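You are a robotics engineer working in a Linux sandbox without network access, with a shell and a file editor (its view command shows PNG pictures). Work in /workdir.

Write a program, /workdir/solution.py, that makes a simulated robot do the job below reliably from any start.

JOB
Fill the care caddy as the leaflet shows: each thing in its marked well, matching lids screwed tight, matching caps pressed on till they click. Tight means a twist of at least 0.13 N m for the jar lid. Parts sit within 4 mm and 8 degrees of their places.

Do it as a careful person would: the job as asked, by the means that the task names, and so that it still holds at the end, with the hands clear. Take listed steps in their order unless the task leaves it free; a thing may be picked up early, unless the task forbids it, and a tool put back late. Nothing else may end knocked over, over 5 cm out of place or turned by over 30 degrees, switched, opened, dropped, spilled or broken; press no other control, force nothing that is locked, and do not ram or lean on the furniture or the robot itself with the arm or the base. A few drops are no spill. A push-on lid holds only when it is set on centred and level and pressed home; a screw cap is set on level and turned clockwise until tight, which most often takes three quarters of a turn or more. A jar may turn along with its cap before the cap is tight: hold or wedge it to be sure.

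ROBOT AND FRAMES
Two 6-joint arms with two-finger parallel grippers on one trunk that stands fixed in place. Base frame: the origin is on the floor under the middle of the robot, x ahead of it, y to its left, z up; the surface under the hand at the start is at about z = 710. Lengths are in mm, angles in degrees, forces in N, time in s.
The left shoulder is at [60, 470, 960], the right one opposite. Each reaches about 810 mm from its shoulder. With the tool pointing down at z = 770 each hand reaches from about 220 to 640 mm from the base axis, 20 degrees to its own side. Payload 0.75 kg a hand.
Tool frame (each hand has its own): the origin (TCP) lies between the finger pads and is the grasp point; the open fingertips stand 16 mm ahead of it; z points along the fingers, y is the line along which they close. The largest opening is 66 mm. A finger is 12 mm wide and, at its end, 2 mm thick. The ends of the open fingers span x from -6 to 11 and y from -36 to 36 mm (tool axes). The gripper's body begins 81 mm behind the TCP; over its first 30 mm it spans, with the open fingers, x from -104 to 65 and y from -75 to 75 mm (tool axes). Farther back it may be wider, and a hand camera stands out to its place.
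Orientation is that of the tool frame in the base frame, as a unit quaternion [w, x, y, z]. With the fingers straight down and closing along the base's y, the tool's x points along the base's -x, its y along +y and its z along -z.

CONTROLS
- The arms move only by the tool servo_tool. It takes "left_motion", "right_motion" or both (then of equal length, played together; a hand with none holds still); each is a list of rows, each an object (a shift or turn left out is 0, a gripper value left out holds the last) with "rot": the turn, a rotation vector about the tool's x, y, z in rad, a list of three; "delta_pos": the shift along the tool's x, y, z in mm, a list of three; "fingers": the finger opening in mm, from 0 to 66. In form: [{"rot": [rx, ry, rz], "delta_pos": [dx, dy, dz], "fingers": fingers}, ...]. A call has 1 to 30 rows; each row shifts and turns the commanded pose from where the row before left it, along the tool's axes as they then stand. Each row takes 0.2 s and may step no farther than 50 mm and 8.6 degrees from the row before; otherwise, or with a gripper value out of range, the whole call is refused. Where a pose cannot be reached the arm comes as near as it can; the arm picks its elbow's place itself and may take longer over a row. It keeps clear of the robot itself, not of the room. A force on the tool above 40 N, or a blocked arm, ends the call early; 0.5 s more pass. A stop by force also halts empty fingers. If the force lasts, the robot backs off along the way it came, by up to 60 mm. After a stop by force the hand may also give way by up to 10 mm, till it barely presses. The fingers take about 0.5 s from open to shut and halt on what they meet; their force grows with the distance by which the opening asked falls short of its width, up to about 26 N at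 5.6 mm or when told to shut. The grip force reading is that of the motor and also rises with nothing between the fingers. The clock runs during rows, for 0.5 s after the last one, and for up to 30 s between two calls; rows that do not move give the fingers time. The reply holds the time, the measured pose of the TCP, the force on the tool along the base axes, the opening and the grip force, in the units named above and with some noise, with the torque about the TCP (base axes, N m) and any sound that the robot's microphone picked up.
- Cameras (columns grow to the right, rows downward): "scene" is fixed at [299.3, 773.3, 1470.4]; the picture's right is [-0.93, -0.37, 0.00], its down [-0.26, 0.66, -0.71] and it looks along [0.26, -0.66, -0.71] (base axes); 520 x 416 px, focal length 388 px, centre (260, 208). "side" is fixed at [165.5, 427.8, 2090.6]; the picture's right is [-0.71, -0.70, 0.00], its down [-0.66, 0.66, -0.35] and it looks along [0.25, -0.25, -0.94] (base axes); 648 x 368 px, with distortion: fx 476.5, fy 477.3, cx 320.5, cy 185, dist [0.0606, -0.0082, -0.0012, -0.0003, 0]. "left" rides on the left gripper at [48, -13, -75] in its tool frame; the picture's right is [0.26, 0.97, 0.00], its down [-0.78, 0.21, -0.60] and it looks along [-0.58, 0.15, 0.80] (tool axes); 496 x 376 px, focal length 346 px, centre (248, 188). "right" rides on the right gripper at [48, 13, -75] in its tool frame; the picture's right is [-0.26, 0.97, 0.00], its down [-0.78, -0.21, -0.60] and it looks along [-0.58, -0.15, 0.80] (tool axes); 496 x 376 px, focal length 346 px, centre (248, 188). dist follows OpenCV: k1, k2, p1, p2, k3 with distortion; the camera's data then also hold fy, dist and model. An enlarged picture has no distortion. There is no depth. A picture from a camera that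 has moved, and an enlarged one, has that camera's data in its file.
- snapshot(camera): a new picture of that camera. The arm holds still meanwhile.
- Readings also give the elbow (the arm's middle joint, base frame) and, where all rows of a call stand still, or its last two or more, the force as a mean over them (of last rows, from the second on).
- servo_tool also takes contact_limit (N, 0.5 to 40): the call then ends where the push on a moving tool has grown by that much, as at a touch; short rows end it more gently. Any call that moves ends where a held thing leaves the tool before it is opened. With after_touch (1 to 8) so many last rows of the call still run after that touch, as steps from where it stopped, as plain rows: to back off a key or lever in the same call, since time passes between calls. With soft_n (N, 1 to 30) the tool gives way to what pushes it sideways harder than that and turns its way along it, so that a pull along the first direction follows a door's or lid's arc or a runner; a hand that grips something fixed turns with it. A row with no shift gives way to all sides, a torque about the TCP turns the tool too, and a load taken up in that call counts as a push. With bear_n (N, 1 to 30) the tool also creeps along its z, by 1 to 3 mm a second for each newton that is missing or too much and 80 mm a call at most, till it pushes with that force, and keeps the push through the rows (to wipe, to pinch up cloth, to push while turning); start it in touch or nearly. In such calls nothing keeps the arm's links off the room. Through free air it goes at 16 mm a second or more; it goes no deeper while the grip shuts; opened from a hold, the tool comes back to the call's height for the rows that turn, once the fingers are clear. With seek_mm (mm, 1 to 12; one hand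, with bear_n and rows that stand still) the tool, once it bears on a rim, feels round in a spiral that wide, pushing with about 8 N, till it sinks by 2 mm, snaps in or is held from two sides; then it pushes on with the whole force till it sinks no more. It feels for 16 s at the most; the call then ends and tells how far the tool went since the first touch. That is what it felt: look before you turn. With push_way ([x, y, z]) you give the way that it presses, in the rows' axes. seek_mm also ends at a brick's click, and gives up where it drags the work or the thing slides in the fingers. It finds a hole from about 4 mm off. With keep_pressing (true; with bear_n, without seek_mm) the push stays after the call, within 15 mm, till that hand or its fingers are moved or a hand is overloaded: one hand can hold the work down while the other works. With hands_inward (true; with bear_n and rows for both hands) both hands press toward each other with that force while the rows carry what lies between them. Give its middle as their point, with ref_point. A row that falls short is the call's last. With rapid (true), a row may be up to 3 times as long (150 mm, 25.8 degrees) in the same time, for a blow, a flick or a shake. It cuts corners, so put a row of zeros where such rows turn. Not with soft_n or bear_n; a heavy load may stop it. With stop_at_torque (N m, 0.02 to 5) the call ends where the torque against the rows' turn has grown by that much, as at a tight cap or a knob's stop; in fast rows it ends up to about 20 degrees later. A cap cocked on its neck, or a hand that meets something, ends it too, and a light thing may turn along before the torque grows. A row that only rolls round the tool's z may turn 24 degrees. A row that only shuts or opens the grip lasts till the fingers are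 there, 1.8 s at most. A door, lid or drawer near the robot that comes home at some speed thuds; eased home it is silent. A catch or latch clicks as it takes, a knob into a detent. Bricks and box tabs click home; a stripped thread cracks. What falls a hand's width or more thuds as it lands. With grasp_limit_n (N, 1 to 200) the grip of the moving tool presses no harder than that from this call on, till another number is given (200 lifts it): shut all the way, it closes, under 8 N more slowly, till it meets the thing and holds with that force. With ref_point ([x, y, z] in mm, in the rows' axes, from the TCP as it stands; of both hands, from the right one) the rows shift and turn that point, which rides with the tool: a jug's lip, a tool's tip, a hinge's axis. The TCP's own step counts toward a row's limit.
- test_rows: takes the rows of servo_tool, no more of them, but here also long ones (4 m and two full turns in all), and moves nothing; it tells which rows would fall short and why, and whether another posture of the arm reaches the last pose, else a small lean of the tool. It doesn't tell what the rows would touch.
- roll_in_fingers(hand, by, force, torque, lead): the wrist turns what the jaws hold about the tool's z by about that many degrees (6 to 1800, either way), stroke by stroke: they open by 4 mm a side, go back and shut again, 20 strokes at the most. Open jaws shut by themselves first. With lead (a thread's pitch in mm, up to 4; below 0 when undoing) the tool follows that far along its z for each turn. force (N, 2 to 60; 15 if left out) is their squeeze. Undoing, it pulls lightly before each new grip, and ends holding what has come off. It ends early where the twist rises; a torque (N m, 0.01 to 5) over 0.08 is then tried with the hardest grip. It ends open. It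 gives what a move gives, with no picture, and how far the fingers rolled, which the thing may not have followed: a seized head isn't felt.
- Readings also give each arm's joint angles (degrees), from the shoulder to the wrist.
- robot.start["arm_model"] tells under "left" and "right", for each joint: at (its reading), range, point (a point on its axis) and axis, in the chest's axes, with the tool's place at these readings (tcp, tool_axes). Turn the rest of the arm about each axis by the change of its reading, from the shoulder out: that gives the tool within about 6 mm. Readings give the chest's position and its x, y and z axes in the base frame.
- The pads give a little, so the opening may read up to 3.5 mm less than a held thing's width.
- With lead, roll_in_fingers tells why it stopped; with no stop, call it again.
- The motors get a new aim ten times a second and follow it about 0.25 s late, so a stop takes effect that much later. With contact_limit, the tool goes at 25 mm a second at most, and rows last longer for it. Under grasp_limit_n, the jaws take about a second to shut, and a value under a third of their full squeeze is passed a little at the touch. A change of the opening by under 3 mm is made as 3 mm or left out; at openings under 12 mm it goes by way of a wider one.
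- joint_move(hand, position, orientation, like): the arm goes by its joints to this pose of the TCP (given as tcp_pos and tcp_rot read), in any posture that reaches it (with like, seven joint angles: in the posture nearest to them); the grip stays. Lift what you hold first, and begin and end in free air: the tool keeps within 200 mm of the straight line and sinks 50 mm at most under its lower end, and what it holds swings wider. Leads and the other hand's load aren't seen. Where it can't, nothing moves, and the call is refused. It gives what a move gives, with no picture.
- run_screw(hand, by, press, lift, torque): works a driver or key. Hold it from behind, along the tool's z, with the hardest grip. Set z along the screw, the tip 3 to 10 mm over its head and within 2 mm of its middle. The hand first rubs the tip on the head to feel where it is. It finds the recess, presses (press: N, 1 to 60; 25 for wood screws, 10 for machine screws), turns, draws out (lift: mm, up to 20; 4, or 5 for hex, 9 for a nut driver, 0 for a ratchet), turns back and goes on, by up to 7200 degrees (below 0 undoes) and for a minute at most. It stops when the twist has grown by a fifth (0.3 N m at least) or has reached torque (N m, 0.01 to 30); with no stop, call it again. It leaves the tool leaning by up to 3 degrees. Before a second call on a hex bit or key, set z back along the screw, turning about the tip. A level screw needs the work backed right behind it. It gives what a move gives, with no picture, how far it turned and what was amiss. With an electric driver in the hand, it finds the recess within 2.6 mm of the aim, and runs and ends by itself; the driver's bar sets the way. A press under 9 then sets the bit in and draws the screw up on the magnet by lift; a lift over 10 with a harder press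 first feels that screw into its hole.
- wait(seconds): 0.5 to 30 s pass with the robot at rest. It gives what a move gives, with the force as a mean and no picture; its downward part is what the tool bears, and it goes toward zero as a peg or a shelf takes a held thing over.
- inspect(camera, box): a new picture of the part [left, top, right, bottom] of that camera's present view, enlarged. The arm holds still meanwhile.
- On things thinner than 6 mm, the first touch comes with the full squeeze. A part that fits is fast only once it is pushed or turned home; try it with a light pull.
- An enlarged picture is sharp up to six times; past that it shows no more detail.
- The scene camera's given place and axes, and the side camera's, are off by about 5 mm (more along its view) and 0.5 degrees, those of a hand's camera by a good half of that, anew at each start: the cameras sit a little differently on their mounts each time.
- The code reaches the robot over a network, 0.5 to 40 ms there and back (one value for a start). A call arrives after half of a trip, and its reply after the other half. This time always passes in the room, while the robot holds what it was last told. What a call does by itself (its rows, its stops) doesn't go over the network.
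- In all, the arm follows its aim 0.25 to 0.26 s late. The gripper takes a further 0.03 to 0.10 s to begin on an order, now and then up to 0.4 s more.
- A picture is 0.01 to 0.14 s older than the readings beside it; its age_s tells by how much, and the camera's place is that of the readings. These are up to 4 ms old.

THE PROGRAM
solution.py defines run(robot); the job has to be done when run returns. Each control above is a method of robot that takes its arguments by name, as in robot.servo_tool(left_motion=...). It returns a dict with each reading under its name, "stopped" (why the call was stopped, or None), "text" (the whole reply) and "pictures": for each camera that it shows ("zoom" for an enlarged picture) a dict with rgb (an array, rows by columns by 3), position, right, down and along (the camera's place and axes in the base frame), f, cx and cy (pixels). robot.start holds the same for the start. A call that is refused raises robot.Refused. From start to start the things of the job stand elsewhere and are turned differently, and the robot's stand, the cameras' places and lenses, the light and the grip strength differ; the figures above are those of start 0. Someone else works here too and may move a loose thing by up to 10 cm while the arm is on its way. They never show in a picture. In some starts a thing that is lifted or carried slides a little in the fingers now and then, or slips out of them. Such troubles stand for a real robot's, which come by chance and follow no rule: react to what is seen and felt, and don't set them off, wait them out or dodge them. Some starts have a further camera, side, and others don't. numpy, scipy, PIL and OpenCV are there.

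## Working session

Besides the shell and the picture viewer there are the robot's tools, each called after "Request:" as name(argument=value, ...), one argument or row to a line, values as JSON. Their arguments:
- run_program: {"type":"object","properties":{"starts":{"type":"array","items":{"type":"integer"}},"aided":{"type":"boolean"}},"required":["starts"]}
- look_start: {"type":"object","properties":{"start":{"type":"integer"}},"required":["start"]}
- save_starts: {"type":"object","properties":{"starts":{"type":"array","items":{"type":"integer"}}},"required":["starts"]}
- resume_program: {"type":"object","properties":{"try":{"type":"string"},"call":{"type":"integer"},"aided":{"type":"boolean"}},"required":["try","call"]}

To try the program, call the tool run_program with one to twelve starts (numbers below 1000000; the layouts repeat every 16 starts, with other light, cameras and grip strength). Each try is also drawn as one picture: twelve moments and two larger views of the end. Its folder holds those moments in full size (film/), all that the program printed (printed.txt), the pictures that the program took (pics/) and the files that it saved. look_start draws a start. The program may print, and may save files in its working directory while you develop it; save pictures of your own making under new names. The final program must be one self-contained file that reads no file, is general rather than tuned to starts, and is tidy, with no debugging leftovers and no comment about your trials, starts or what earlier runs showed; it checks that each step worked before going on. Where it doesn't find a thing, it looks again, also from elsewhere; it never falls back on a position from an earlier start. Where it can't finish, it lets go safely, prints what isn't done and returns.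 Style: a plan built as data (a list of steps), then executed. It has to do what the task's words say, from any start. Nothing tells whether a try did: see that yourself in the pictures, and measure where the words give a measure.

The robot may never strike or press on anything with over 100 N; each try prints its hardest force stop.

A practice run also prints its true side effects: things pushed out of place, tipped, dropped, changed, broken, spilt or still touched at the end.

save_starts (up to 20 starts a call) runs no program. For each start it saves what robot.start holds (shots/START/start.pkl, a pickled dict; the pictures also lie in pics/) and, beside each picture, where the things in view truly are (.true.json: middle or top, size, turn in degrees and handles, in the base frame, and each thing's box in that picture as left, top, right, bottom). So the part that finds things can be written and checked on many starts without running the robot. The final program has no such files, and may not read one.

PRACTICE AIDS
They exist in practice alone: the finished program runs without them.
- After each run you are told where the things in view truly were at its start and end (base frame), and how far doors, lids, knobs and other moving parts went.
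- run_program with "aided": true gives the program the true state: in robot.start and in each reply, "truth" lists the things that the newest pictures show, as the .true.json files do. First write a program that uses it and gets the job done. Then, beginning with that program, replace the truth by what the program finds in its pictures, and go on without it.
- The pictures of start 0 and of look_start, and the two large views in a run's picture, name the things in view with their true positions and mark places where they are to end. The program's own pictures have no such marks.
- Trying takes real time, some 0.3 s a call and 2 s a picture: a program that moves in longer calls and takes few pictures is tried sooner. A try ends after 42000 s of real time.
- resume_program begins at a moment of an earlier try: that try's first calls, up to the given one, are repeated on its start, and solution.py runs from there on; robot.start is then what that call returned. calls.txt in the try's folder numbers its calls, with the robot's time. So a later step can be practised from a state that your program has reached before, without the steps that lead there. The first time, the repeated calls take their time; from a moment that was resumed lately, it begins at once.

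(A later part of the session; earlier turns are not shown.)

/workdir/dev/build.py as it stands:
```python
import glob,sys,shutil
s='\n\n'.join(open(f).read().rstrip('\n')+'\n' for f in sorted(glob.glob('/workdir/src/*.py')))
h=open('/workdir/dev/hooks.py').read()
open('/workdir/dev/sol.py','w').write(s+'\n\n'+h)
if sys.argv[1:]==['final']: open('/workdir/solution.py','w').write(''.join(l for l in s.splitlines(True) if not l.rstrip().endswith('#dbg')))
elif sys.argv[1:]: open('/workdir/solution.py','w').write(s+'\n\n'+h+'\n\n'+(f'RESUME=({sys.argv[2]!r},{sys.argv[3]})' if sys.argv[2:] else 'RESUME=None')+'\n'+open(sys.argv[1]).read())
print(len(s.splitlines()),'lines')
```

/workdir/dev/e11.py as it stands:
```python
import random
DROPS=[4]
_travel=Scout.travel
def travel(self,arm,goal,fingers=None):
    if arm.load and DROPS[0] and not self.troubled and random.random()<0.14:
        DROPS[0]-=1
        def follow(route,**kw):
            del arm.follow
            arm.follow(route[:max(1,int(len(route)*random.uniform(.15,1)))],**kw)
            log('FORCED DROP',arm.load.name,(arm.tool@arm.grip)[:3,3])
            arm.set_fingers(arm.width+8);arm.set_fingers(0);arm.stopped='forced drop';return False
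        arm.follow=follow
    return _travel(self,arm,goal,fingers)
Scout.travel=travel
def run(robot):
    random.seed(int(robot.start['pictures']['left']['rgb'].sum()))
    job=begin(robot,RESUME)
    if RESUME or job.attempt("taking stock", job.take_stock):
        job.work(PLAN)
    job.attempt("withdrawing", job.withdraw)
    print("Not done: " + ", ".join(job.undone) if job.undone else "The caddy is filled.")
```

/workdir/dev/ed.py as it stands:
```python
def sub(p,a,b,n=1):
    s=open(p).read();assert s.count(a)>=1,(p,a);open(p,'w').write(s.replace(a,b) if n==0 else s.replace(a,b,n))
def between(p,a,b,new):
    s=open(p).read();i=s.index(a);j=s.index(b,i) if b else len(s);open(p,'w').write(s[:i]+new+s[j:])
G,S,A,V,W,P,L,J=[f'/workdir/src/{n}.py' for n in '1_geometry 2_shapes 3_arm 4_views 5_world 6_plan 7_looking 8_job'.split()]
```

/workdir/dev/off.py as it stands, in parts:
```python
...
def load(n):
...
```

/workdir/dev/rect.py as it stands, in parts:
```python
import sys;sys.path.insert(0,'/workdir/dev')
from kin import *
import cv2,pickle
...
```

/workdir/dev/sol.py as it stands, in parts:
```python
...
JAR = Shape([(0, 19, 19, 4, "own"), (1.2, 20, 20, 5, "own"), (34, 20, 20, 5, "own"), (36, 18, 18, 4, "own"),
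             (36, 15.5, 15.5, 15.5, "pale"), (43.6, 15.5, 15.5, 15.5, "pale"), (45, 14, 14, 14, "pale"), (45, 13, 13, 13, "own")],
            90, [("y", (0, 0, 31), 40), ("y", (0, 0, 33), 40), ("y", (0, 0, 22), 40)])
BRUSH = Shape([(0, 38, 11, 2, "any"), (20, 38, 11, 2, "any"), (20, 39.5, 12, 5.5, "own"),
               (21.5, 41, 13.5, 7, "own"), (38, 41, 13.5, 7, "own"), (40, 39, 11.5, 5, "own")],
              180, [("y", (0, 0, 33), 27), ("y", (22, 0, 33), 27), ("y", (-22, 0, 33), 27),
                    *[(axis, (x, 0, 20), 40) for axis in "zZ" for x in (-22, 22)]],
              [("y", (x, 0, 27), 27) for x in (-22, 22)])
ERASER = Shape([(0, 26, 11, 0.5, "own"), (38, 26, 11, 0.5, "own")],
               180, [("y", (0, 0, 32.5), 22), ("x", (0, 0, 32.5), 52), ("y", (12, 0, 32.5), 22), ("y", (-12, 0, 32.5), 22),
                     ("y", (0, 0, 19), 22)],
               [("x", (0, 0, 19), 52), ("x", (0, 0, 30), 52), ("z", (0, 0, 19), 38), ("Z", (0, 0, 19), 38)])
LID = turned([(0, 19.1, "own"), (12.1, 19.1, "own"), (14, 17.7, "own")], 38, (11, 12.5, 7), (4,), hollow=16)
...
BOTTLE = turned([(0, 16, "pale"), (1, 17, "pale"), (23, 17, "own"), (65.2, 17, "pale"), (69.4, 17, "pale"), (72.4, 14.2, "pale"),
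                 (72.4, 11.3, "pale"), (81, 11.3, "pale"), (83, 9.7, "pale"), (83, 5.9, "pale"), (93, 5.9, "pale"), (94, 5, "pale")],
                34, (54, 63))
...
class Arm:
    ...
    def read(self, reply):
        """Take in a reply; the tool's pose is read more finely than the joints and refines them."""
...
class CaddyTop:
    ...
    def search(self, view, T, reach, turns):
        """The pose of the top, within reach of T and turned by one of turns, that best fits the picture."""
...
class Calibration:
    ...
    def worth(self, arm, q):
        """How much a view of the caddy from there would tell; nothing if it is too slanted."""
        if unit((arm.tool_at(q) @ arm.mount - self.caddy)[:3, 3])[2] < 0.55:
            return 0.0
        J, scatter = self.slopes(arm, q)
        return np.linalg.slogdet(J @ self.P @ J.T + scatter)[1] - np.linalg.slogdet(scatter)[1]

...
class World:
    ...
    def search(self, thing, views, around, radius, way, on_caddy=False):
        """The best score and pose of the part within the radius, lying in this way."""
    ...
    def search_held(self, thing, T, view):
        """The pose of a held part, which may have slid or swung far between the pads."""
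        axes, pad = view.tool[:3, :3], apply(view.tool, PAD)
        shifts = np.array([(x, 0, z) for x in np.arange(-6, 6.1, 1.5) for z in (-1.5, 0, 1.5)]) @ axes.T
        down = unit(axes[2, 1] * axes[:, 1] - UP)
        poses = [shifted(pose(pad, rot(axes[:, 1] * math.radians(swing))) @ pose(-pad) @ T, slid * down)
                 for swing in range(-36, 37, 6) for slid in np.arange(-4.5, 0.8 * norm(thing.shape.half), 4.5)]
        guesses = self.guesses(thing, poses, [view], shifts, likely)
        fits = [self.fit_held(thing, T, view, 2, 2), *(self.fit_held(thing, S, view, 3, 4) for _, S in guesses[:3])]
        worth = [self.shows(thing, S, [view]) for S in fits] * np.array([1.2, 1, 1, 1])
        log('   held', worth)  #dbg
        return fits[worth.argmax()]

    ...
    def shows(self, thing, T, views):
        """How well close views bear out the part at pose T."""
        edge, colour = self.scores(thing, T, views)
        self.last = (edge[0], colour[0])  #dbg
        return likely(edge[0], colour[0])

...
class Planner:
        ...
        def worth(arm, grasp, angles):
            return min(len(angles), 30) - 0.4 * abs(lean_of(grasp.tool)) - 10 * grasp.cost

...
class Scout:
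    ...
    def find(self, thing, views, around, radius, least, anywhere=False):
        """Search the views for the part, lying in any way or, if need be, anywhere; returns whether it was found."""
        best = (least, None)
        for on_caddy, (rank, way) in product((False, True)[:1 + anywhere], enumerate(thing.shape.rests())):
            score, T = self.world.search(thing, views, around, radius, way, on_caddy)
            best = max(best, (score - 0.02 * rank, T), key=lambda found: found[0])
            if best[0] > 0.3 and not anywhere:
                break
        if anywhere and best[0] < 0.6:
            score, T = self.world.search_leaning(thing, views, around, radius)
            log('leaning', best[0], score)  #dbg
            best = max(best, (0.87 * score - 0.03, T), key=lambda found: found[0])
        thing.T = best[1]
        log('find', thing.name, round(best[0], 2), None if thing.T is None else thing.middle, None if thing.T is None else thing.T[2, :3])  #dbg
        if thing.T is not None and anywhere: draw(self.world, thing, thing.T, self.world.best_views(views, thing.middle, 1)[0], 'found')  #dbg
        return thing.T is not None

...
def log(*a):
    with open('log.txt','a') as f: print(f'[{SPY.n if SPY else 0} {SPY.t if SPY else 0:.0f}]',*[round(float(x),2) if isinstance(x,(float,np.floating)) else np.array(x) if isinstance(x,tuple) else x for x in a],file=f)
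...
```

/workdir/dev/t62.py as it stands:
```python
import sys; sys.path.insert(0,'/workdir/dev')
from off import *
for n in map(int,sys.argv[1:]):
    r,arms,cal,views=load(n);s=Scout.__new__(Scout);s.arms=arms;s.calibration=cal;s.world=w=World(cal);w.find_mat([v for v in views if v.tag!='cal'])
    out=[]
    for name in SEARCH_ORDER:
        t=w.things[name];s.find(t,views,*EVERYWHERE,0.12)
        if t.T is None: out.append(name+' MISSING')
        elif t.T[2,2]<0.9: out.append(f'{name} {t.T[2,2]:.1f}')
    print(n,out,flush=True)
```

View /workdir/v/a.png

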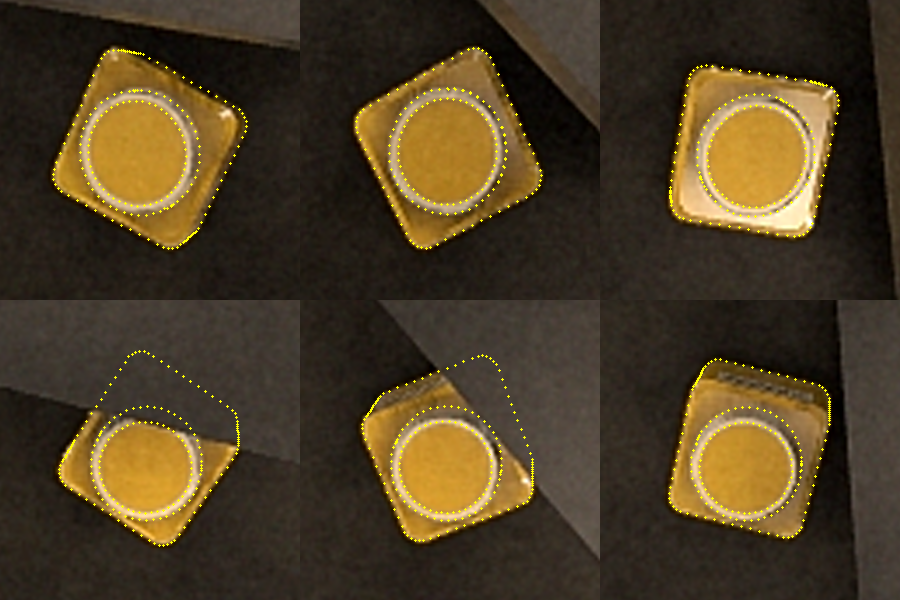

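```bash
cd /workdir; python3 - <<'E'
import glob,re,numpy as np
for f in sorted(glob.glob('runs/03[067]*/log.txt')):
    L=open(f).read().splitlines();cur=None
    for i,l in enumerate(L):
        m=re.search(r'hop (\w+ \w+)',l)
        if m: cur=m[1]
        m=re.search(r'held \[([^\]]+)\]',l)
        if m:
            w=np.array(m[1].split(),float)
            if w.argmax()>0: print(f[5:-8],cur,w,L[i+1].split(' w ')[0][:100])
print()
for f in sorted(glob.glob('runs/0[23]*/log.txt')):
    L=open(f).read().splitlines()
    for i,l in enumerate(L):
        if re.search(r'hop \w+ brush.* 75[17]\. *\]',l):
            j=next((k for k in range(i,len(L)) if 'set down' in L[k] or 'TROUBLE' in L[k]),None)
            if j and 'set down' in L[j]:
                c=next(x for x in L[j:] if ' check ' in x);print(f[5:-8],c.split('] ',1)[1][:28],end='; ')
E
```

```text
030_start208 soft brush [0.21 0.59 0.58 0.41] [623 944] grip 0.59 foot [-0.06 -0.05  4.58] turn [-0.01 -0.29  0.45]
036_start226 medium brush [0.18 0.35 0.24 0.3 ] [640 951] grip 0.35 foot [ 2.67 -1.04 -0.41] turn [ 0.85  4.48 -0.66]
036_start226 stiff brush [0.62 0.65 0.44 0.65] [761 1134] grip 0.65 foot [-1.43 -0.65  2.27] turn [ 0.04 -0.99 -0.56]
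036_start228 purple jar [0.14 0.58 0.45 0.56] [152 232] grip 0.58 foot [ 3.36  0.33 20.61] turn [-0.16 -0.24  0.23]
036_start229 medium brush [0.56 0.62 0.58 0.54] [697 1022] grip 0.62 foot [-0.44  0.02  4.44] turn [ 0.03 -0.52 -0.02]
036_start230 medium brush [0.01 0.06 0.03 0.08] [693 1040] grip 0.08 foot [-4.37 -0.09 18.03] turn [ -0.12 -24.23  -0.36]
036_start230 medium brush [0.11 0.3  0.32 0.2 ] [696 1056] grip 0.32 foot [ 4.7  -0.08  9.23] turn [-0.26 22.92  0.27]
036_start231 medium brush [0.56 0.57 0.53 0.53] [677 1013] grip 0.57 foot [-6.04 -0.05  4.21] turn [-0.07 -4.55 -0.06]
036_start232 purple lid [0.34 0.5  0.52 0.51] [336 522] grip 0.52 foot [-3.63  0.34 -7.38] turn [  0.1  -28.95  -0.05]
036_start232 purple lid [0.23 0.39 0.47 0.4 ] [463 690] grip 0.47 foot [2.81 0.29 0.6 ] turn [ -0.01 -35.62   0.06]
037_start233 stiff brush [0.31 0.19 0.35 0.45] [787 1183] grip 0.45 foot [17.11  0.44  2.82] turn [-0.51 23.69  0.44]
037_start233 stiff brush [0.39 0.44 0.44 0.38] [793 1191] grip 0.44 foot [-4.45 -0.57  0.22] turn [ 1.17 -6.24  0.23]
037_start235 stiff brush [0.17 0.11 0.12 0.21] [755 1077] grip 0.21 foot [-3.55 -0.74 -2.76] turn [-0.32 13.21  0.18]
037_start235 stiff brush [0.15 0.24 0.24 0.22] [758 1080] grip 0.24 foot [ 3.64 -0.2   3.87] turn [-0.16 -0.08  0.22]
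037_start235 stiff brush [0.29 0.34 0.25 0.23] [804 1175] grip 0.34 foot [ 0.24 -0.56  1.2 ] turn [ 0.1  -0.    0.09]
037_start235 stiff brush [0.54 0.59 0.59 0.57] [861 1257] grip 0.59 foot [-8.7   0.07  3.48] turn [  0.01 -11.81   0.12]
037_start238 yellow jar [0.2  0.65 0.65 0.65] [316 466] grip 0.65 foot [-0.04  0.12  4.86] turn [-0.15 -2.05  0.11]
037_start239 medium brush [0.43 0.46 0.49 0.38] [605 890] grip 0.49 foot [-2.12 -0.23  2.43] turn [-0.23 -3.35 -1.01]
037_start240 stiff brush [0.45 0.51 0.49 0.4 ] [744 1111] grip 0.51 foot [-2.63 -0.04  1.92] turn [-0.15 -6.11 -0.7 ]

020_start1 check soft brush 0.33 [0.45 ; 020_start1 check medium brush 0.45 [0.5; 020_start9 check stiff brush 0.41 [0.49; 020_start9 check stiff brush 0.41 [0.49; 020_start9 check stiff brush 0.43 [0.57; 021_start17 check soft brush 0.09 [0.12 ; 021_start17 check medium brush 0.45 [0.5; 021_start27 check stiff brush 0.38 [0.56; 021_start27 check stiff brush 0.53 [0.59; 021_start29 check stiff brush 0.44 [0.55; 021_start36 check medium brush 0.4 [0.47; 024_start41 check stiff brush 0.48 [0.54; 029_start105 check stiff brush 0.21 [0.49; 029_start107 check stiff brush 0.46 [0.54; 030_start212 check medium brush 0.51 [0.5; 030_start213 check stiff brush 0.32 [0.63; 030_start213 check white dauber 0.55 [0.7; 030_start221 check stiff brush 0.5 [0.59 ; 030_start221 check stiff brush 0.17 [0.21; 034_start212 check medium brush 0.56 [0.6; 036_start225 check soft brush 0.01 [0.02 ; 036_start225 check medium brush 0.47 [0.5; 036_start228 check medium brush 0.46 [0.5; 036_start228 check stiff brush 0.3 [0.41 ; 036_start230 check medium brush 0.38 [0.4; 036_start230 check medium brush 0.53 [0.5; 037_start233 check stiff brush 0.13 [0.16; 037_start235 check stiff brush 0.0 [0.   ; 037_start235 check stiff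 brush 0.47 [0.54; 037_start237 check stiff brush 0.46 [0.55; 
```

```bash
cd /workdir; python3 - <<'E'
import sys; sys.path.insert(0,'/workdir/dev')
from ed import *
sub(L,"(score - 0.02 * rank, T)","(score * (1 - 0.07 * rank), T)")
sub(W,"        worth = [self.shows(thing, S, [view]) for S in fits] * np.array([1.2, 1, 1, 1])\n",
"        worth = np.array([self.shows(thing, S, [view]) for S in fits])\n        worth[0] = 1.1 * worth[0] + 0.07   # most likely it has not moved\n")
sub('dev/e11.py',"DROPS=[4]","DROPS=[4]\nCHANCE={JAR:.3,BRUSH:.3,LID:.15,BOTTLE:.15,ERASER:.15}")
sub('dev/e11.py',"random.random()<0.14","random.random()<CHANCE.get(arm.load.shape,0)")
E
python3 dev/build.py; (python3 dev/t62.py 1 9 11 > /tmp/a.txt 2>&1 & python3 dev/t62.py 13 15 4 > /tmp/b.txt 2>&1; wait); cat /tmp/a.txt /tmp/b.txt; python3 dev/build.py dev/e11.py; rm -rf dev/src_038; cp -r src dev/src_038
```

```text
2225 lines
1 ['medium brush -0.0', 'soft brush 0.0']
9 ['freshener bottle -0.0', 'stiff brush -0.0']
11 ['stiff brush -0.0']
13 ['stiff brush 0.0']
15 ['freshener bottle -0.0']
4 ['medium brush 0.0']
2225 lines
```

```bash
cd /workdir; ls runs | tail -3; tail -22 solution.py; diff -r src dev/src_038 && echo same
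```

```text
037_start238
037_start239
037_start240
import random
DROPS=[4]
CHANCE={JAR:.3,BRUSH:.3,LID:.15,BOTTLE:.15,ERASER:.15}
_travel=Scout.travel
def travel(self,arm,goal,fingers=None):
    if arm.load and DROPS[0] and not self.troubled and random.random()<CHANCE.get(arm.load.shape,0):
        DROPS[0]-=1
        def follow(route,**kw):
            del arm.follow
            arm.follow(route[:max(1,int(len(route)*random.uniform(.15,1)))],**kw)
            log('FORCED DROP',arm.load.name,(arm.tool@arm.grip)[:3,3])
            arm.set_fingers(arm.width+8);arm.set_fingers(0);arm.stopped='forced drop';return False
        arm.follow=follow
    return _travel(self,arm,goal,fingers)
Scout.travel=travel
def run(robot):
    random.seed(int(robot.start['pictures']['left']['rgb'].sum()))
    job=begin(robot,RESUME)
    if RESUME or job.attempt("taking stock", job.take_stock):
        job.work(PLAN)
    job.attempt("withdrawing", job.withdraw)
    print("Not done: " + ", ".join(job.undone) if job.undone else "The caddy is filled.")
same
```

```bash
cd /workdir; echo "CHANCE={'jar':.3,'brush':.3,'lid':.15,'bottle':.15,'eraser':.15}" > dev/chances.py; python3 - <<'E'
import sys; sys.path.insert(0,'/workdir/dev')
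from ed import *
sub('dev/e11.py',"CHANCE={JAR:.3,BRUSH:.3,LID:.15,BOTTLE:.15,ERASER:.15}","import sys;sys.path.insert(0,'/workdir/dev')\nfrom chances import CHANCE")
sub('dev/e11.py',"CHANCE.get(arm.load.shape,0)","CHANCE.get(arm.load.name.split()[1],0)")
E
python3 dev/build.py dev/e11.py; python3 -c "import solution"
```

```text
2225 lines
```

Request:
run_program(
  starts=[241,242,243,244,245,246,247,248],
)

```text
start 241: the program ran to its end; ended at 2161 s after 1474 calls; force stops 0; side effects: none; picture: runs/038_start241/film.png
truly, at the start (base frame, mm): care caddy middle [461.0, -13.0, 730.0], turned 175.0 degrees; cleaner bottle middle [591.0, 291.0, 763.0], turned 68.0 degrees; protector bottle middle [576.0, 141.0, 763.0], turned 39.0 degrees; freshener bottle middle [381.0, 167.0, 763.0], turned -173.0 degrees; paint dauber middle [600.0, -375.0, 755.0], turned -90.0 degrees; paint dauber middle [600.0, -265.0, 755.0], turned -90.0 degrees; paint dauber middle [600.0, -430.0, 755.0], turned -90.0 degrees; paint dauber middle [600.0, -320.0, 755.0], turned -90.0 degrees; soft sneaker brush middle [515.0, 408.0, 723.0], turned -13.0 degrees; medium sneaker brush middle [320.0, 354.0, 723.0], turned 97.0 degrees; stiff sneaker brush middle [354.0, 257.0, 734.0], turned -31.0 degrees; cream jar middle [509.0, -322.0, 738.0], turned -143.0 degrees; cream jar middle [602.0, -209.0, 738.0], turned 83.0 degrees; cream jar middle [239.0, -225.0, 732.0], turned -66.0 degrees; suede eraser middle [443.0, -352.0, 735.0], turned 53.0 degrees; spray cap middle [502.0, 300.0, 729.0], turned 58.0 degrees
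truly, at the end (base frame, mm): care caddy middle [435.0, -8.0, 730.0], turned 173.0 degrees; cleaner bottle middle [554.0, -92.0, 771.0], turned 11.0 degrees; protector bottle middle [497.0, -86.0, 771.0], turned 43.0 degrees; freshener bottle middle [439.0, -80.0, 771.0], turned -114.0 degrees; paint dauber middle [390.0, -73.0, 763.0], turned -52.0 degrees; paint dauber middle [354.0, -69.0, 763.0], turned -58.0 degrees; paint dauber middle [318.0, -65.0, 763.0], turned -53.0 degrees; paint dauber middle [282.0, -60.0, 763.0], turned -67.0 degrees; soft sneaker brush middle [542.0, -30.0, 744.0], turned 174.0 degrees; medium sneaker brush middle [434.0, -17.0, 744.0], turned 173.0 degrees; stiff sneaker brush middle [328.0, -4.0, 744.0], turned -7.0 degrees; cream jar middle [562.0, 29.0, 746.0], turned 80.0 degrees; cream jar middle [489.0, 38.0, 746.0], turned 80.0 degrees; cream jar middle [416.0, 46.0, 746.0], turned 170.0 degrees; suede eraser middle [331.0, 57.0, 743.0], turned 173.0 degrees; spray cap middle [554.0, -92.0, 811.0], turned 108.0 degrees
purple jar: the right arm was stopped: forced drop
purple jar: the right arm was stopped: forced drop
teal jar: the right arm was stopped: forced drop
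teal jar: the right arm was stopped: forced drop
soft brush: the soft brush is not where it was
The caddy is filled.

start 242: the program ran to its end; ended at 1625 s after 1230 calls; force stops 0; side effects: none; picture: runs/038_start242/film.png
truly, at the start (base frame, mm): care caddy middle [514.0, 0.0, 730.0], turned -90.0 degrees; cleaner bottle middle [594.0, 300.0, 763.0], turned -90.0 degrees; protector bottle middle [476.0, 297.0, 763.0], turned -121.0 degrees; freshener bottle middle [574.0, 352.0, 763.0], turned -172.0 degrees; paint dauber middle [600.0, -325.0, 755.0], turned -90.0 degrees; paint dauber middle [562.0, -215.0, 755.0], turned -179.0 degrees; paint dauber middle [600.0, -380.0, 755.0], turned -90.0 degrees; paint dauber middle [524.0, -247.0, 755.0], turned 20.0 degrees; soft sneaker brush middle [437.0, 230.0, 736.0], turned 0.0 degrees; medium sneaker brush middle [457.0, 419.0, 735.0], turned -27.0 degrees; stiff sneaker brush middle [319.0, 275.0, 730.0], turned -133.0 degrees; cream jar middle [538.0, -300.0, 738.0], turned -90.0 degrees; cream jar middle [508.0, -376.0, 738.0], turned -143.0 degrees; cream jar middle [355.0, -102.0, 736.0], turned -177.0 degrees; suede eraser middle [461.0, -270.0, 735.0], turned 180.0 degrees; spray cap middle [527.0, 370.0, 729.0], turned -90.0 degrees
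truly, at the end (base frame, mm): care caddy middle [516.0, 0.0, 730.0], turned -90.0 degrees; cleaner bottle middle [587.0, 128.0, 771.0], turned -74.0 degrees; protector bottle middle [586.0, 69.0, 771.0], turned 171.0 degrees; freshener bottle middle [586.0, 11.0, 771.0], turned 121.0 degrees; paint dauber middle [586.0, -38.0, 763.0], turned -44.0 degrees; paint dauber middle [585.0, -74.0, 763.0], turned -166.0 degrees; paint dauber middle [585.0, -110.0, 763.0], turned -51.0 degrees; paint dauber middle [585.0, -146.0, 763.0], turned 39.0 degrees; soft sneaker brush middle [526.0, 108.0, 744.0], turned -90.0 degrees; medium sneaker brush middle [525.0, 0.0, 744.0], turned 90.0 degrees; stiff sneaker brush middle [524.0, -107.0, 744.0], turned 89.0 degrees; cream jar middle [464.0, 123.0, 746.0], turned -93.0 degrees; cream jar middle [464.0, 49.0, 746.0], turned -3.0 degrees; cream jar middle [463.0, -25.0, 746.0], turned 87.0 degrees; suede eraser middle [463.0, -111.0, 743.0], turned -91.0 degrees; spray cap middle [587.0, 128.0, 811.0], turned -112.0 degrees
stiff brush: the right arm was stopped: forced drop
The caddy is filled.

start 243: the program ran to its end; ended at 1943 s after 1404 calls; force stops 0; side effects: none; picture: runs/038_start243/film.png
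truly, at the start (base frame, mm): care caddy middle [514.0, 50.0, 730.0], turned -90.0 degrees; cleaner bottle middle [617.0, 361.0, 763.0], turned -66.0 degrees; protector bottle middle [622.0, 291.0, 763.0], turned -83.0 degrees; freshener bottle middle [498.0, 535.0, 727.0], turned -176.0 degrees; paint dauber middle [617.0, -255.0, 755.0], turned 1.0 degrees; paint dauber middle [600.0, -165.0, 755.0], turned -90.0 degrees; paint dauber middle [600.0, -330.0, 755.0], turned -90.0 degrees; paint dauber middle [600.0, -220.0, 755.0], turned -90.0 degrees; soft sneaker brush middle [392.0, 276.0, 736.0], turned 65.0 degrees; medium sneaker brush middle [445.0, 491.0, 733.0], turned 89.0 degrees; stiff sneaker brush middle [411.0, 376.0, 736.0], turned 18.0 degrees; cream jar middle [538.0, -250.0, 738.0], turned -90.0 degrees; cream jar middle [507.0, -339.0, 738.0], turned -118.0 degrees; cream jar middle [354.0, -25.0, 737.0], turned -140.0 degrees; suede eraser middle [439.0, -423.0, 729.0], turned 94.0 degrees; spray cap middle [527.0, 420.0, 729.0], turned -90.0 degrees
truly, at the end (base frame, mm): care caddy middle [515.0, 50.0, 730.0], turned -91.0 degrees; cleaner bottle middle [587.0, 177.0, 771.0], turned -82.0 degrees; protector bottle middle [587.0, 118.0, 771.0], turned -92.0 degrees; freshener bottle middle [585.0, 61.0, 771.0], turned 153.0 degrees; paint dauber middle [585.0, 10.0, 763.0], turned 9.0 degrees; paint dauber middle [585.0, -25.0, 763.0], turned -63.0 degrees; paint dauber middle [583.0, -61.0, 763.0], turned -60.0 degrees; paint dauber middle [583.0, -97.0, 763.0], turned -72.0 degrees; soft sneaker brush middle [526.0, 158.0, 744.0], turned 89.0 degrees; medium sneaker brush middle [525.0, 49.0, 744.0], turned -90.0 degrees; stiff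 sneaker brush middle [524.0, -58.0, 744.0], turned -91.0 degrees; cream jar middle [465.0, 172.0, 746.0], turned 176.0 degrees; cream jar middle [464.0, 98.0, 746.0], turned -4.0 degrees; cream jar middle [463.0, 24.0, 746.0], turned 176.0 degrees; suede eraser middle [461.0, -62.0, 743.0], turned 89.0 degrees; spray cap middle [587.0, 177.0, 811.0], turned -110.0 degrees
purple jar: the right arm was stopped: forced drop
purple jar: the right arm was stopped: forced drop
purple jar: the right arm was stopped: forced drop
teal jar: the right arm was stopped: forced drop
freshener bottle: the left arm was stopped: stopped in row 6 (left hand): the held thing left the tool; the commanded pose is now the measured one
The caddy is filled.

start 244: the program ran to its end; ended at 1937 s after 1395 calls; force stops 0; side effects: none; picture: runs/038_start244/film.png
truly, at the start (base frame, mm): care caddy middle [514.0, 150.0, 730.0], turned -90.0 degrees; cleaner bottle middle [594.0, 450.0, 763.0], turned -90.0 degrees; protector bottle middle [620.0, 369.0, 763.0], turned 104.0 degrees; freshener bottle middle [594.0, 520.0, 763.0], turned -90.0 degrees; paint dauber middle [556.0, -65.0, 755.0], turned -104.0 degrees; paint dauber middle [600.0, -65.0, 755.0], turned -90.0 degrees; paint dauber middle [600.0, -230.0, 755.0], turned -90.0 degrees; paint dauber middle [600.0, -120.0, 755.0], turned -90.0 degrees; soft sneaker brush middle [398.0, 377.0, 736.0], turned 87.0 degrees; medium sneaker brush middle [388.0, 605.0, 723.0], turned 164.0 degrees; stiff sneaker brush middle [342.0, 487.0, 733.0], turned 123.0 degrees; cream jar middle [538.0, -150.0, 738.0], turned -90.0 degrees; cream jar middle [538.0, -225.0, 738.0], turned -90.0 degrees;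 cream jar middle [351.0, 74.0, 736.0], turned 11.0 degrees; suede eraser middle [494.0, -97.0, 735.0], turned 173.0 degrees; spray cap middle [520.0, 569.0, 727.0], turned -31.0 degrees
truly, at the end (base frame, mm): care caddy middle [516.0, 149.0, 730.0], turned -91.0 degrees; cleaner bottle middle [588.0, 276.0, 771.0], turned -102.0 degrees; protector bottle middle [587.0, 218.0, 771.0], turned 94.0 degrees; freshener bottle middle [586.0, 161.0, 771.0], turned -144.0 degrees; paint dauber middle [585.0, 111.0, 763.0], turned -39.0 degrees; paint dauber middle [585.0, 74.0, 763.0], turned -59.0 degrees; paint dauber middle [585.0, 38.0, 763.0], turned -119.0 degrees; paint dauber middle [584.0, 2.0, 763.0], turned -69.0 degrees; soft sneaker brush middle [527.0, 256.0, 744.0], turned 89.0 degrees; medium sneaker brush middle [526.0, 149.0, 744.0], turned -91.0 degrees; stiff sneaker brush middle [524.0, 40.0, 744.0], turned -91.0 degrees; cream jar middle [465.0, 272.0, 746.0], turned -3.0 degrees; cream jar middle [464.0, 198.0, 746.0], turned -94.0 degrees; cream jar middle [464.0, 124.0, 746.0], turned -4.0 degrees; suede eraser middle [463.0, 38.0, 743.0], turned -90.0 degrees; spray cap middle [588.0, 276.0, 811.0], turned -143.0 degrees
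teal jar: the teal jar is not where it was
teal jar: the left arm was stopped: forced drop
teal lid: the left arm cannot reach there
medium brush: the left arm was stopped: forced drop
medium brush: the left arm was stopped: forced drop
medium brush: the left arm was stopped: forced drop
The caddy is filled.

start 245: the program ran to its end; ended at 1980 s after 1381 calls; force stops 0; side effects: care jar purple lid on the floor; picture: runs/038_start245/film.png
truly, at the start (base frame, mm): care caddy middle [514.0, 150.0, 730.0], turned -90.0 degrees; cleaner bottle middle [594.0, 450.0, 763.0], turned -90.0 degrees; protector bottle middle [609.0, 375.0, 763.0], turned 114.0 degrees; freshener bottle middle [594.0, 520.0, 763.0], turned -90.0 degrees; paint dauber middle [600.0, -175.0, 755.0], turned -90.0 degrees; paint dauber middle [609.0, -76.0, 755.0], turned -141.0 degrees; paint dauber middle [600.0, -230.0, 755.0], turned -90.0 degrees; paint dauber middle [600.0, -120.0, 755.0], turned -90.0 degrees; soft sneaker brush middle [421.0, 375.0, 736.0], turned 114.0 degrees; medium sneaker brush middle [397.0, 587.0, 733.0], turned 51.0 degrees; stiff sneaker brush middle [371.0, 463.0, 736.0], turned 152.0 degrees; cream jar middle [538.0, -150.0, 738.0], turned -90.0 degrees; cream jar middle [538.0, -225.0, 738.0], turned -90.0 degrees; cream jar middle [538.0, -75.0, 738.0], turned -90.0 degrees; suede eraser middle [395.0, -192.0, 735.0], turned 29.0 degrees; spray cap middle [527.0, 545.0, 729.0], turned -22.0 degrees
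truly, at the end (base frame, mm): care caddy middle [515.0, 149.0, 730.0], turned -90.0 degrees; cleaner bottle middle [585.0, 277.0, 771.0], turned -110.0 degrees; protector bottle middle [586.0, 219.0, 771.0], turned 107.0 degrees; freshener bottle middle [586.0, 161.0, 771.0], turned -144.0 degrees; paint dauber middle [586.0, 111.0, 763.0], turned -13.0 degrees; paint dauber middle [585.0, 76.0, 763.0], turned -129.0 degrees; paint dauber middle [585.0, 39.0, 763.0], turned -4.0 degrees; paint dauber middle [585.0, 4.0, 763.0], turned -65.0 degrees; soft sneaker brush middle [525.0, 258.0, 744.0], turned 90.0 degrees; medium sneaker brush middle [525.0, 149.0, 744.0], turned -90.0 degrees; stiff sneaker brush middle [524.0, 41.0, 744.0], turned -90.0 degrees; cream jar middle [464.0, 272.0, 746.0], turned 0.0 degrees; cream jar middle [463.0, 198.0, 746.0], turned -3.0 degrees; cream jar middle [463.0, 124.0, 746.0], turned -3.0 degrees; suede eraser middle [464.0, 38.0, 743.0], turned -90.0 degrees; spray cap middle [585.0, 277.0, 811.0], turned -51.0 degrees
teal jar: the right arm was stopped: forced drop
teal jar: the right arm was stopped: forced drop
purple lid: the left arm was stopped: forced drop
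purple lid: the left arm was stopped: forced drop
purple lid: the purple lid is not where it was
purple lid: the purple lid is not where it was
purple lid: the purple lid is not where it was
purple lid: the purple lid is not where it was
purple lid: the purple lid is not where it was
purple lid: the purple lid is not where it was
purple lid: the purple lid is not where it was
purple lid: the purple lid is not where it was
purple lid: the purple lid is not where it was
purple lid: the purple lid is not where it was
Not done: purple lid

start 246: the program ran to its end; ended at 2008 s after 1406 calls; force stops 0; side effects: none; picture: runs/038_start246/film.png
truly, at the start (base frame, mm): care caddy middle [514.0, 0.0, 730.0], turned -90.0 degrees; cleaner bottle middle [377.0, 68.0, 763.0], turned 178.0 degrees; protector bottle middle [469.0, 290.0, 763.0], turned -46.0 degrees; freshener bottle middle [594.0, 370.0, 763.0], turned -90.0 degrees; paint dauber middle [589.0, -261.0, 755.0], turned 95.0 degrees; paint dauber middle [627.0, -274.0, 755.0], turned 88.0 degrees; paint dauber middle [600.0, -380.0, 755.0], turned -90.0 degrees; paint dauber middle [550.0, -245.0, 755.0], turned 100.0 degrees; soft sneaker brush middle [437.0, 230.0, 736.0], turned 0.0 degrees; medium sneaker brush middle [414.0, 434.0, 734.0], turned 106.0 degrees; stiff sneaker brush middle [382.0, 297.0, 736.0], turned 159.0 degrees; cream jar middle [538.0, -300.0, 738.0], turned -90.0 degrees; cream jar middle [504.0, -419.0, 737.0], turned 71.0 degrees; cream jar middle [349.0, -7.0, 736.0], turned -42.0 degrees; suede eraser middle [372.0, -246.0, 735.0], turned 67.0 degrees; spray cap middle [490.0, 427.0, 723.0], turned 52.0 degrees
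truly, at the end (base frame, mm): care caddy middle [516.0, 0.0, 730.0], turned -91.0 degrees; cleaner bottle middle [588.0, 127.0, 771.0], turned -155.0 degrees; protector bottle middle [588.0, 69.0, 771.0], turned -11.0 degrees; freshener bottle middle [587.0, 11.0, 771.0], turned -22.0 degrees; paint dauber middle [586.0, -38.0, 763.0], turned 158.0 degrees; paint dauber middle [586.0, -74.0, 763.0], turned 125.0 degrees; paint dauber middle [584.0, -110.0, 763.0], turned -50.0 degrees; paint dauber middle [585.0, -147.0, 763.0], turned 129.0 degrees; soft sneaker brush middle [526.0, 107.0, 744.0], turned -90.0 degrees; medium sneaker brush middle [526.0, -1.0, 744.0], turned -91.0 degrees; stiff sneaker brush middle [524.0, -107.0, 744.0], turned -91.0 degrees; cream jar middle [466.0, 123.0, 746.0], turned -94.0 degrees; cream jar middle [465.0, 49.0, 746.0], turned -94.0 degrees; cream jar middle [464.0, -25.0, 746.0], turned -4.0 degrees; suede eraser middle [463.0, -110.0, 743.0], turned 89.0 degrees; spray cap middle [588.0, 127.0, 811.0], turned 103.0 degrees
purple lid: the left arm was stopped: forced drop
stiff brush: the left arm was stopped: forced drop
stiff brush: the left arm was stopped: forced drop
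stiff brush: the stiff brush is not where it was
freshener bottle: the left arm was stopped: forced drop
The caddy is filled.

start 247: the program ran to its end; ended at 2014 s after 1492 calls; force stops 0; side effects: none; picture: runs/038_start247/film.png
truly, at the start (base frame, mm): care caddy middle [514.0, 0.0, 730.0], turned -90.0 degrees; cleaner bottle middle [594.0, 300.0, 763.0], turned -90.0 degrees; protector bottle middle [655.0, -83.0, 757.0], turned 180.0 degrees; freshener bottle middle [594.0, 370.0, 763.0], turned -90.0 degrees; paint dauber middle [600.0, -325.0, 755.0], turned -90.0 degrees; paint dauber middle [602.0, -198.0, 755.0], turned -7.0 degrees; paint dauber middle [511.0, -335.0, 755.0], turned 100.0 degrees; paint dauber middle [611.0, -273.0, 755.0], turned 117.0 degrees; soft sneaker brush middle [412.0, 225.0, 736.0], turned 9.0 degrees; medium sneaker brush middle [447.0, 458.0, 730.0], turned -52.0 degrees; stiff sneaker brush middle [336.0, 338.0, 733.0], turned 37.0 degrees; cream jar middle [520.0, -263.0, 738.0], turned -2.0 degrees; cream jar middle [518.0, -427.0, 736.0], turned -12.0 degrees; cream jar middle [454.0, -219.0, 738.0], turned -114.0 degrees; suede eraser middle [373.0, -372.0, 735.0], turned -141.0 degrees; spray cap middle [527.0, 370.0, 729.0], turned -90.0 degrees
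truly, at the end (base frame, mm): care caddy middle [514.0, -1.0, 730.0], turned -90.0 degrees; cleaner bottle middle [585.0, 126.0, 771.0], turned -110.0 degrees; protector bottle middle [585.0, 69.0, 771.0], turned 117.0 degrees; freshener bottle middle [584.0, 10.0, 771.0], turned -12.0 degrees; paint dauber middle [584.0, -39.0, 763.0], turned -81.0 degrees; paint dauber middle [583.0, -75.0, 763.0], turned 7.0 degrees; paint dauber middle [583.0, -111.0, 763.0], turned 129.0 degrees; paint dauber middle [583.0, -148.0, 763.0], turned 158.0 degrees; soft sneaker brush middle [524.0, 107.0, 744.0], turned -90.0 degrees; medium sneaker brush middle [522.0, -1.0, 744.0], turned 90.0 degrees; stiff sneaker brush middle [523.0, -109.0, 744.0], turned -90.0 degrees; cream jar middle [463.0, 122.0, 746.0], turned -93.0 degrees; cream jar middle [462.0, 48.0, 746.0], turned 176.0 degrees; cream jar middle [462.0, -26.0, 746.0], turned -94.0 degrees; suede eraser middle [462.0, -113.0, 743.0], turned -90.0 degrees; spray cap middle [585.0, 126.0, 811.0], turned -104.0 degrees
purple jar: the right arm was stopped: forced drop
purple jar: the right arm was stopped: forced drop
yellow jar: the right arm was stopped: forced drop
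teal lid: it does not sit in its place
teal lid: no hand can take it there
teal lid: no hand can take it there
teal lid: no hand can take it there
teal lid: no hand can take it there
yellow lid: the right arm was stopped: forced drop
The caddy is filled.

start 248: the program ran to its end; ended at 1708 s after 1293 calls; force stops 0; side effects: none; picture: runs/038_start248/film.png
truly, at the start (base frame, mm): care caddy middle [514.0, 50.0, 730.0], turned -90.0 degrees; cleaner bottle middle [466.0, 406.0, 763.0], turned -24.0 degrees; protector bottle middle [549.0, 347.0, 763.0], turned -144.0 degrees; freshener bottle middle [594.0, 420.0, 763.0], turned -90.0 degrees; paint dauber middle [600.0, -275.0, 755.0], turned -90.0 degrees; paint dauber middle [600.0, -165.0, 755.0], turned -90.0 degrees; paint dauber middle [600.0, -330.0, 755.0], turned -90.0 degrees; paint dauber middle [593.0, -201.0, 755.0], turned -5.0 degrees; soft sneaker brush middle [419.0, 274.0, 736.0], turned -149.0 degrees; medium sneaker brush middle [339.0, 369.0, 733.0], turned -29.0 degrees; stiff sneaker brush middle [437.0, 350.0, 736.0], turned 0.0 degrees; cream jar middle [538.0, -250.0, 738.0], turned -90.0 degrees; cream jar middle [538.0, -325.0, 738.0], turned -90.0 degrees; cream jar middle [525.0, -168.0, 738.0], turned 111.0 degrees; suede eraser middle [433.0, -380.0, 732.0], turned -93.0 degrees; spray cap middle [532.0, 448.0, 729.0], turned 21.0 degrees
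truly, at the end (base frame, mm): care caddy middle [515.0, 50.0, 730.0], turned -90.0 degrees; cleaner bottle middle [586.0, 176.0, 771.0], turned -46.0 degrees; protector bottle middle [586.0, 119.0, 771.0], turned -146.0 degrees; freshener bottle middle [585.0, 60.0, 771.0], turned -151.0 degrees; paint dauber middle [585.0, 12.0, 763.0], turned -32.0 degrees; paint dauber middle [585.0, -24.0, 763.0], turned -27.0 degrees; paint dauber middle [585.0, -60.0, 763.0], turned -64.0 degrees; paint dauber middle [585.0, -97.0, 763.0], turned 7.0 degrees; soft sneaker brush middle [524.0, 158.0, 744.0], turned 90.0 degrees; medium sneaker brush middle [524.0, 49.0, 744.0], turned 90.0 degrees; stiff sneaker brush middle [524.0, -58.0, 744.0], turned -90.0 degrees; cream jar middle [464.0, 172.0, 746.0], turned -3.0 degrees; cream jar middle [463.0, 98.0, 746.0], turned -93.0 degrees; cream jar middle [463.0, 24.0, 746.0], turned 177.0 degrees; suede eraser middle [463.0, -62.0, 743.0], turned 89.0 degrees; spray cap middle [586.0, 176.0, 811.0], turned -12.0 degrees
purple jar: the right arm was stopped: forced drop
stiff brush: the right arm was stopped: forced drop
stiff brush: the right arm was stopped: forced drop
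cleaner bottle: the left arm was stopped: forced drop
The caddy is filled.
```

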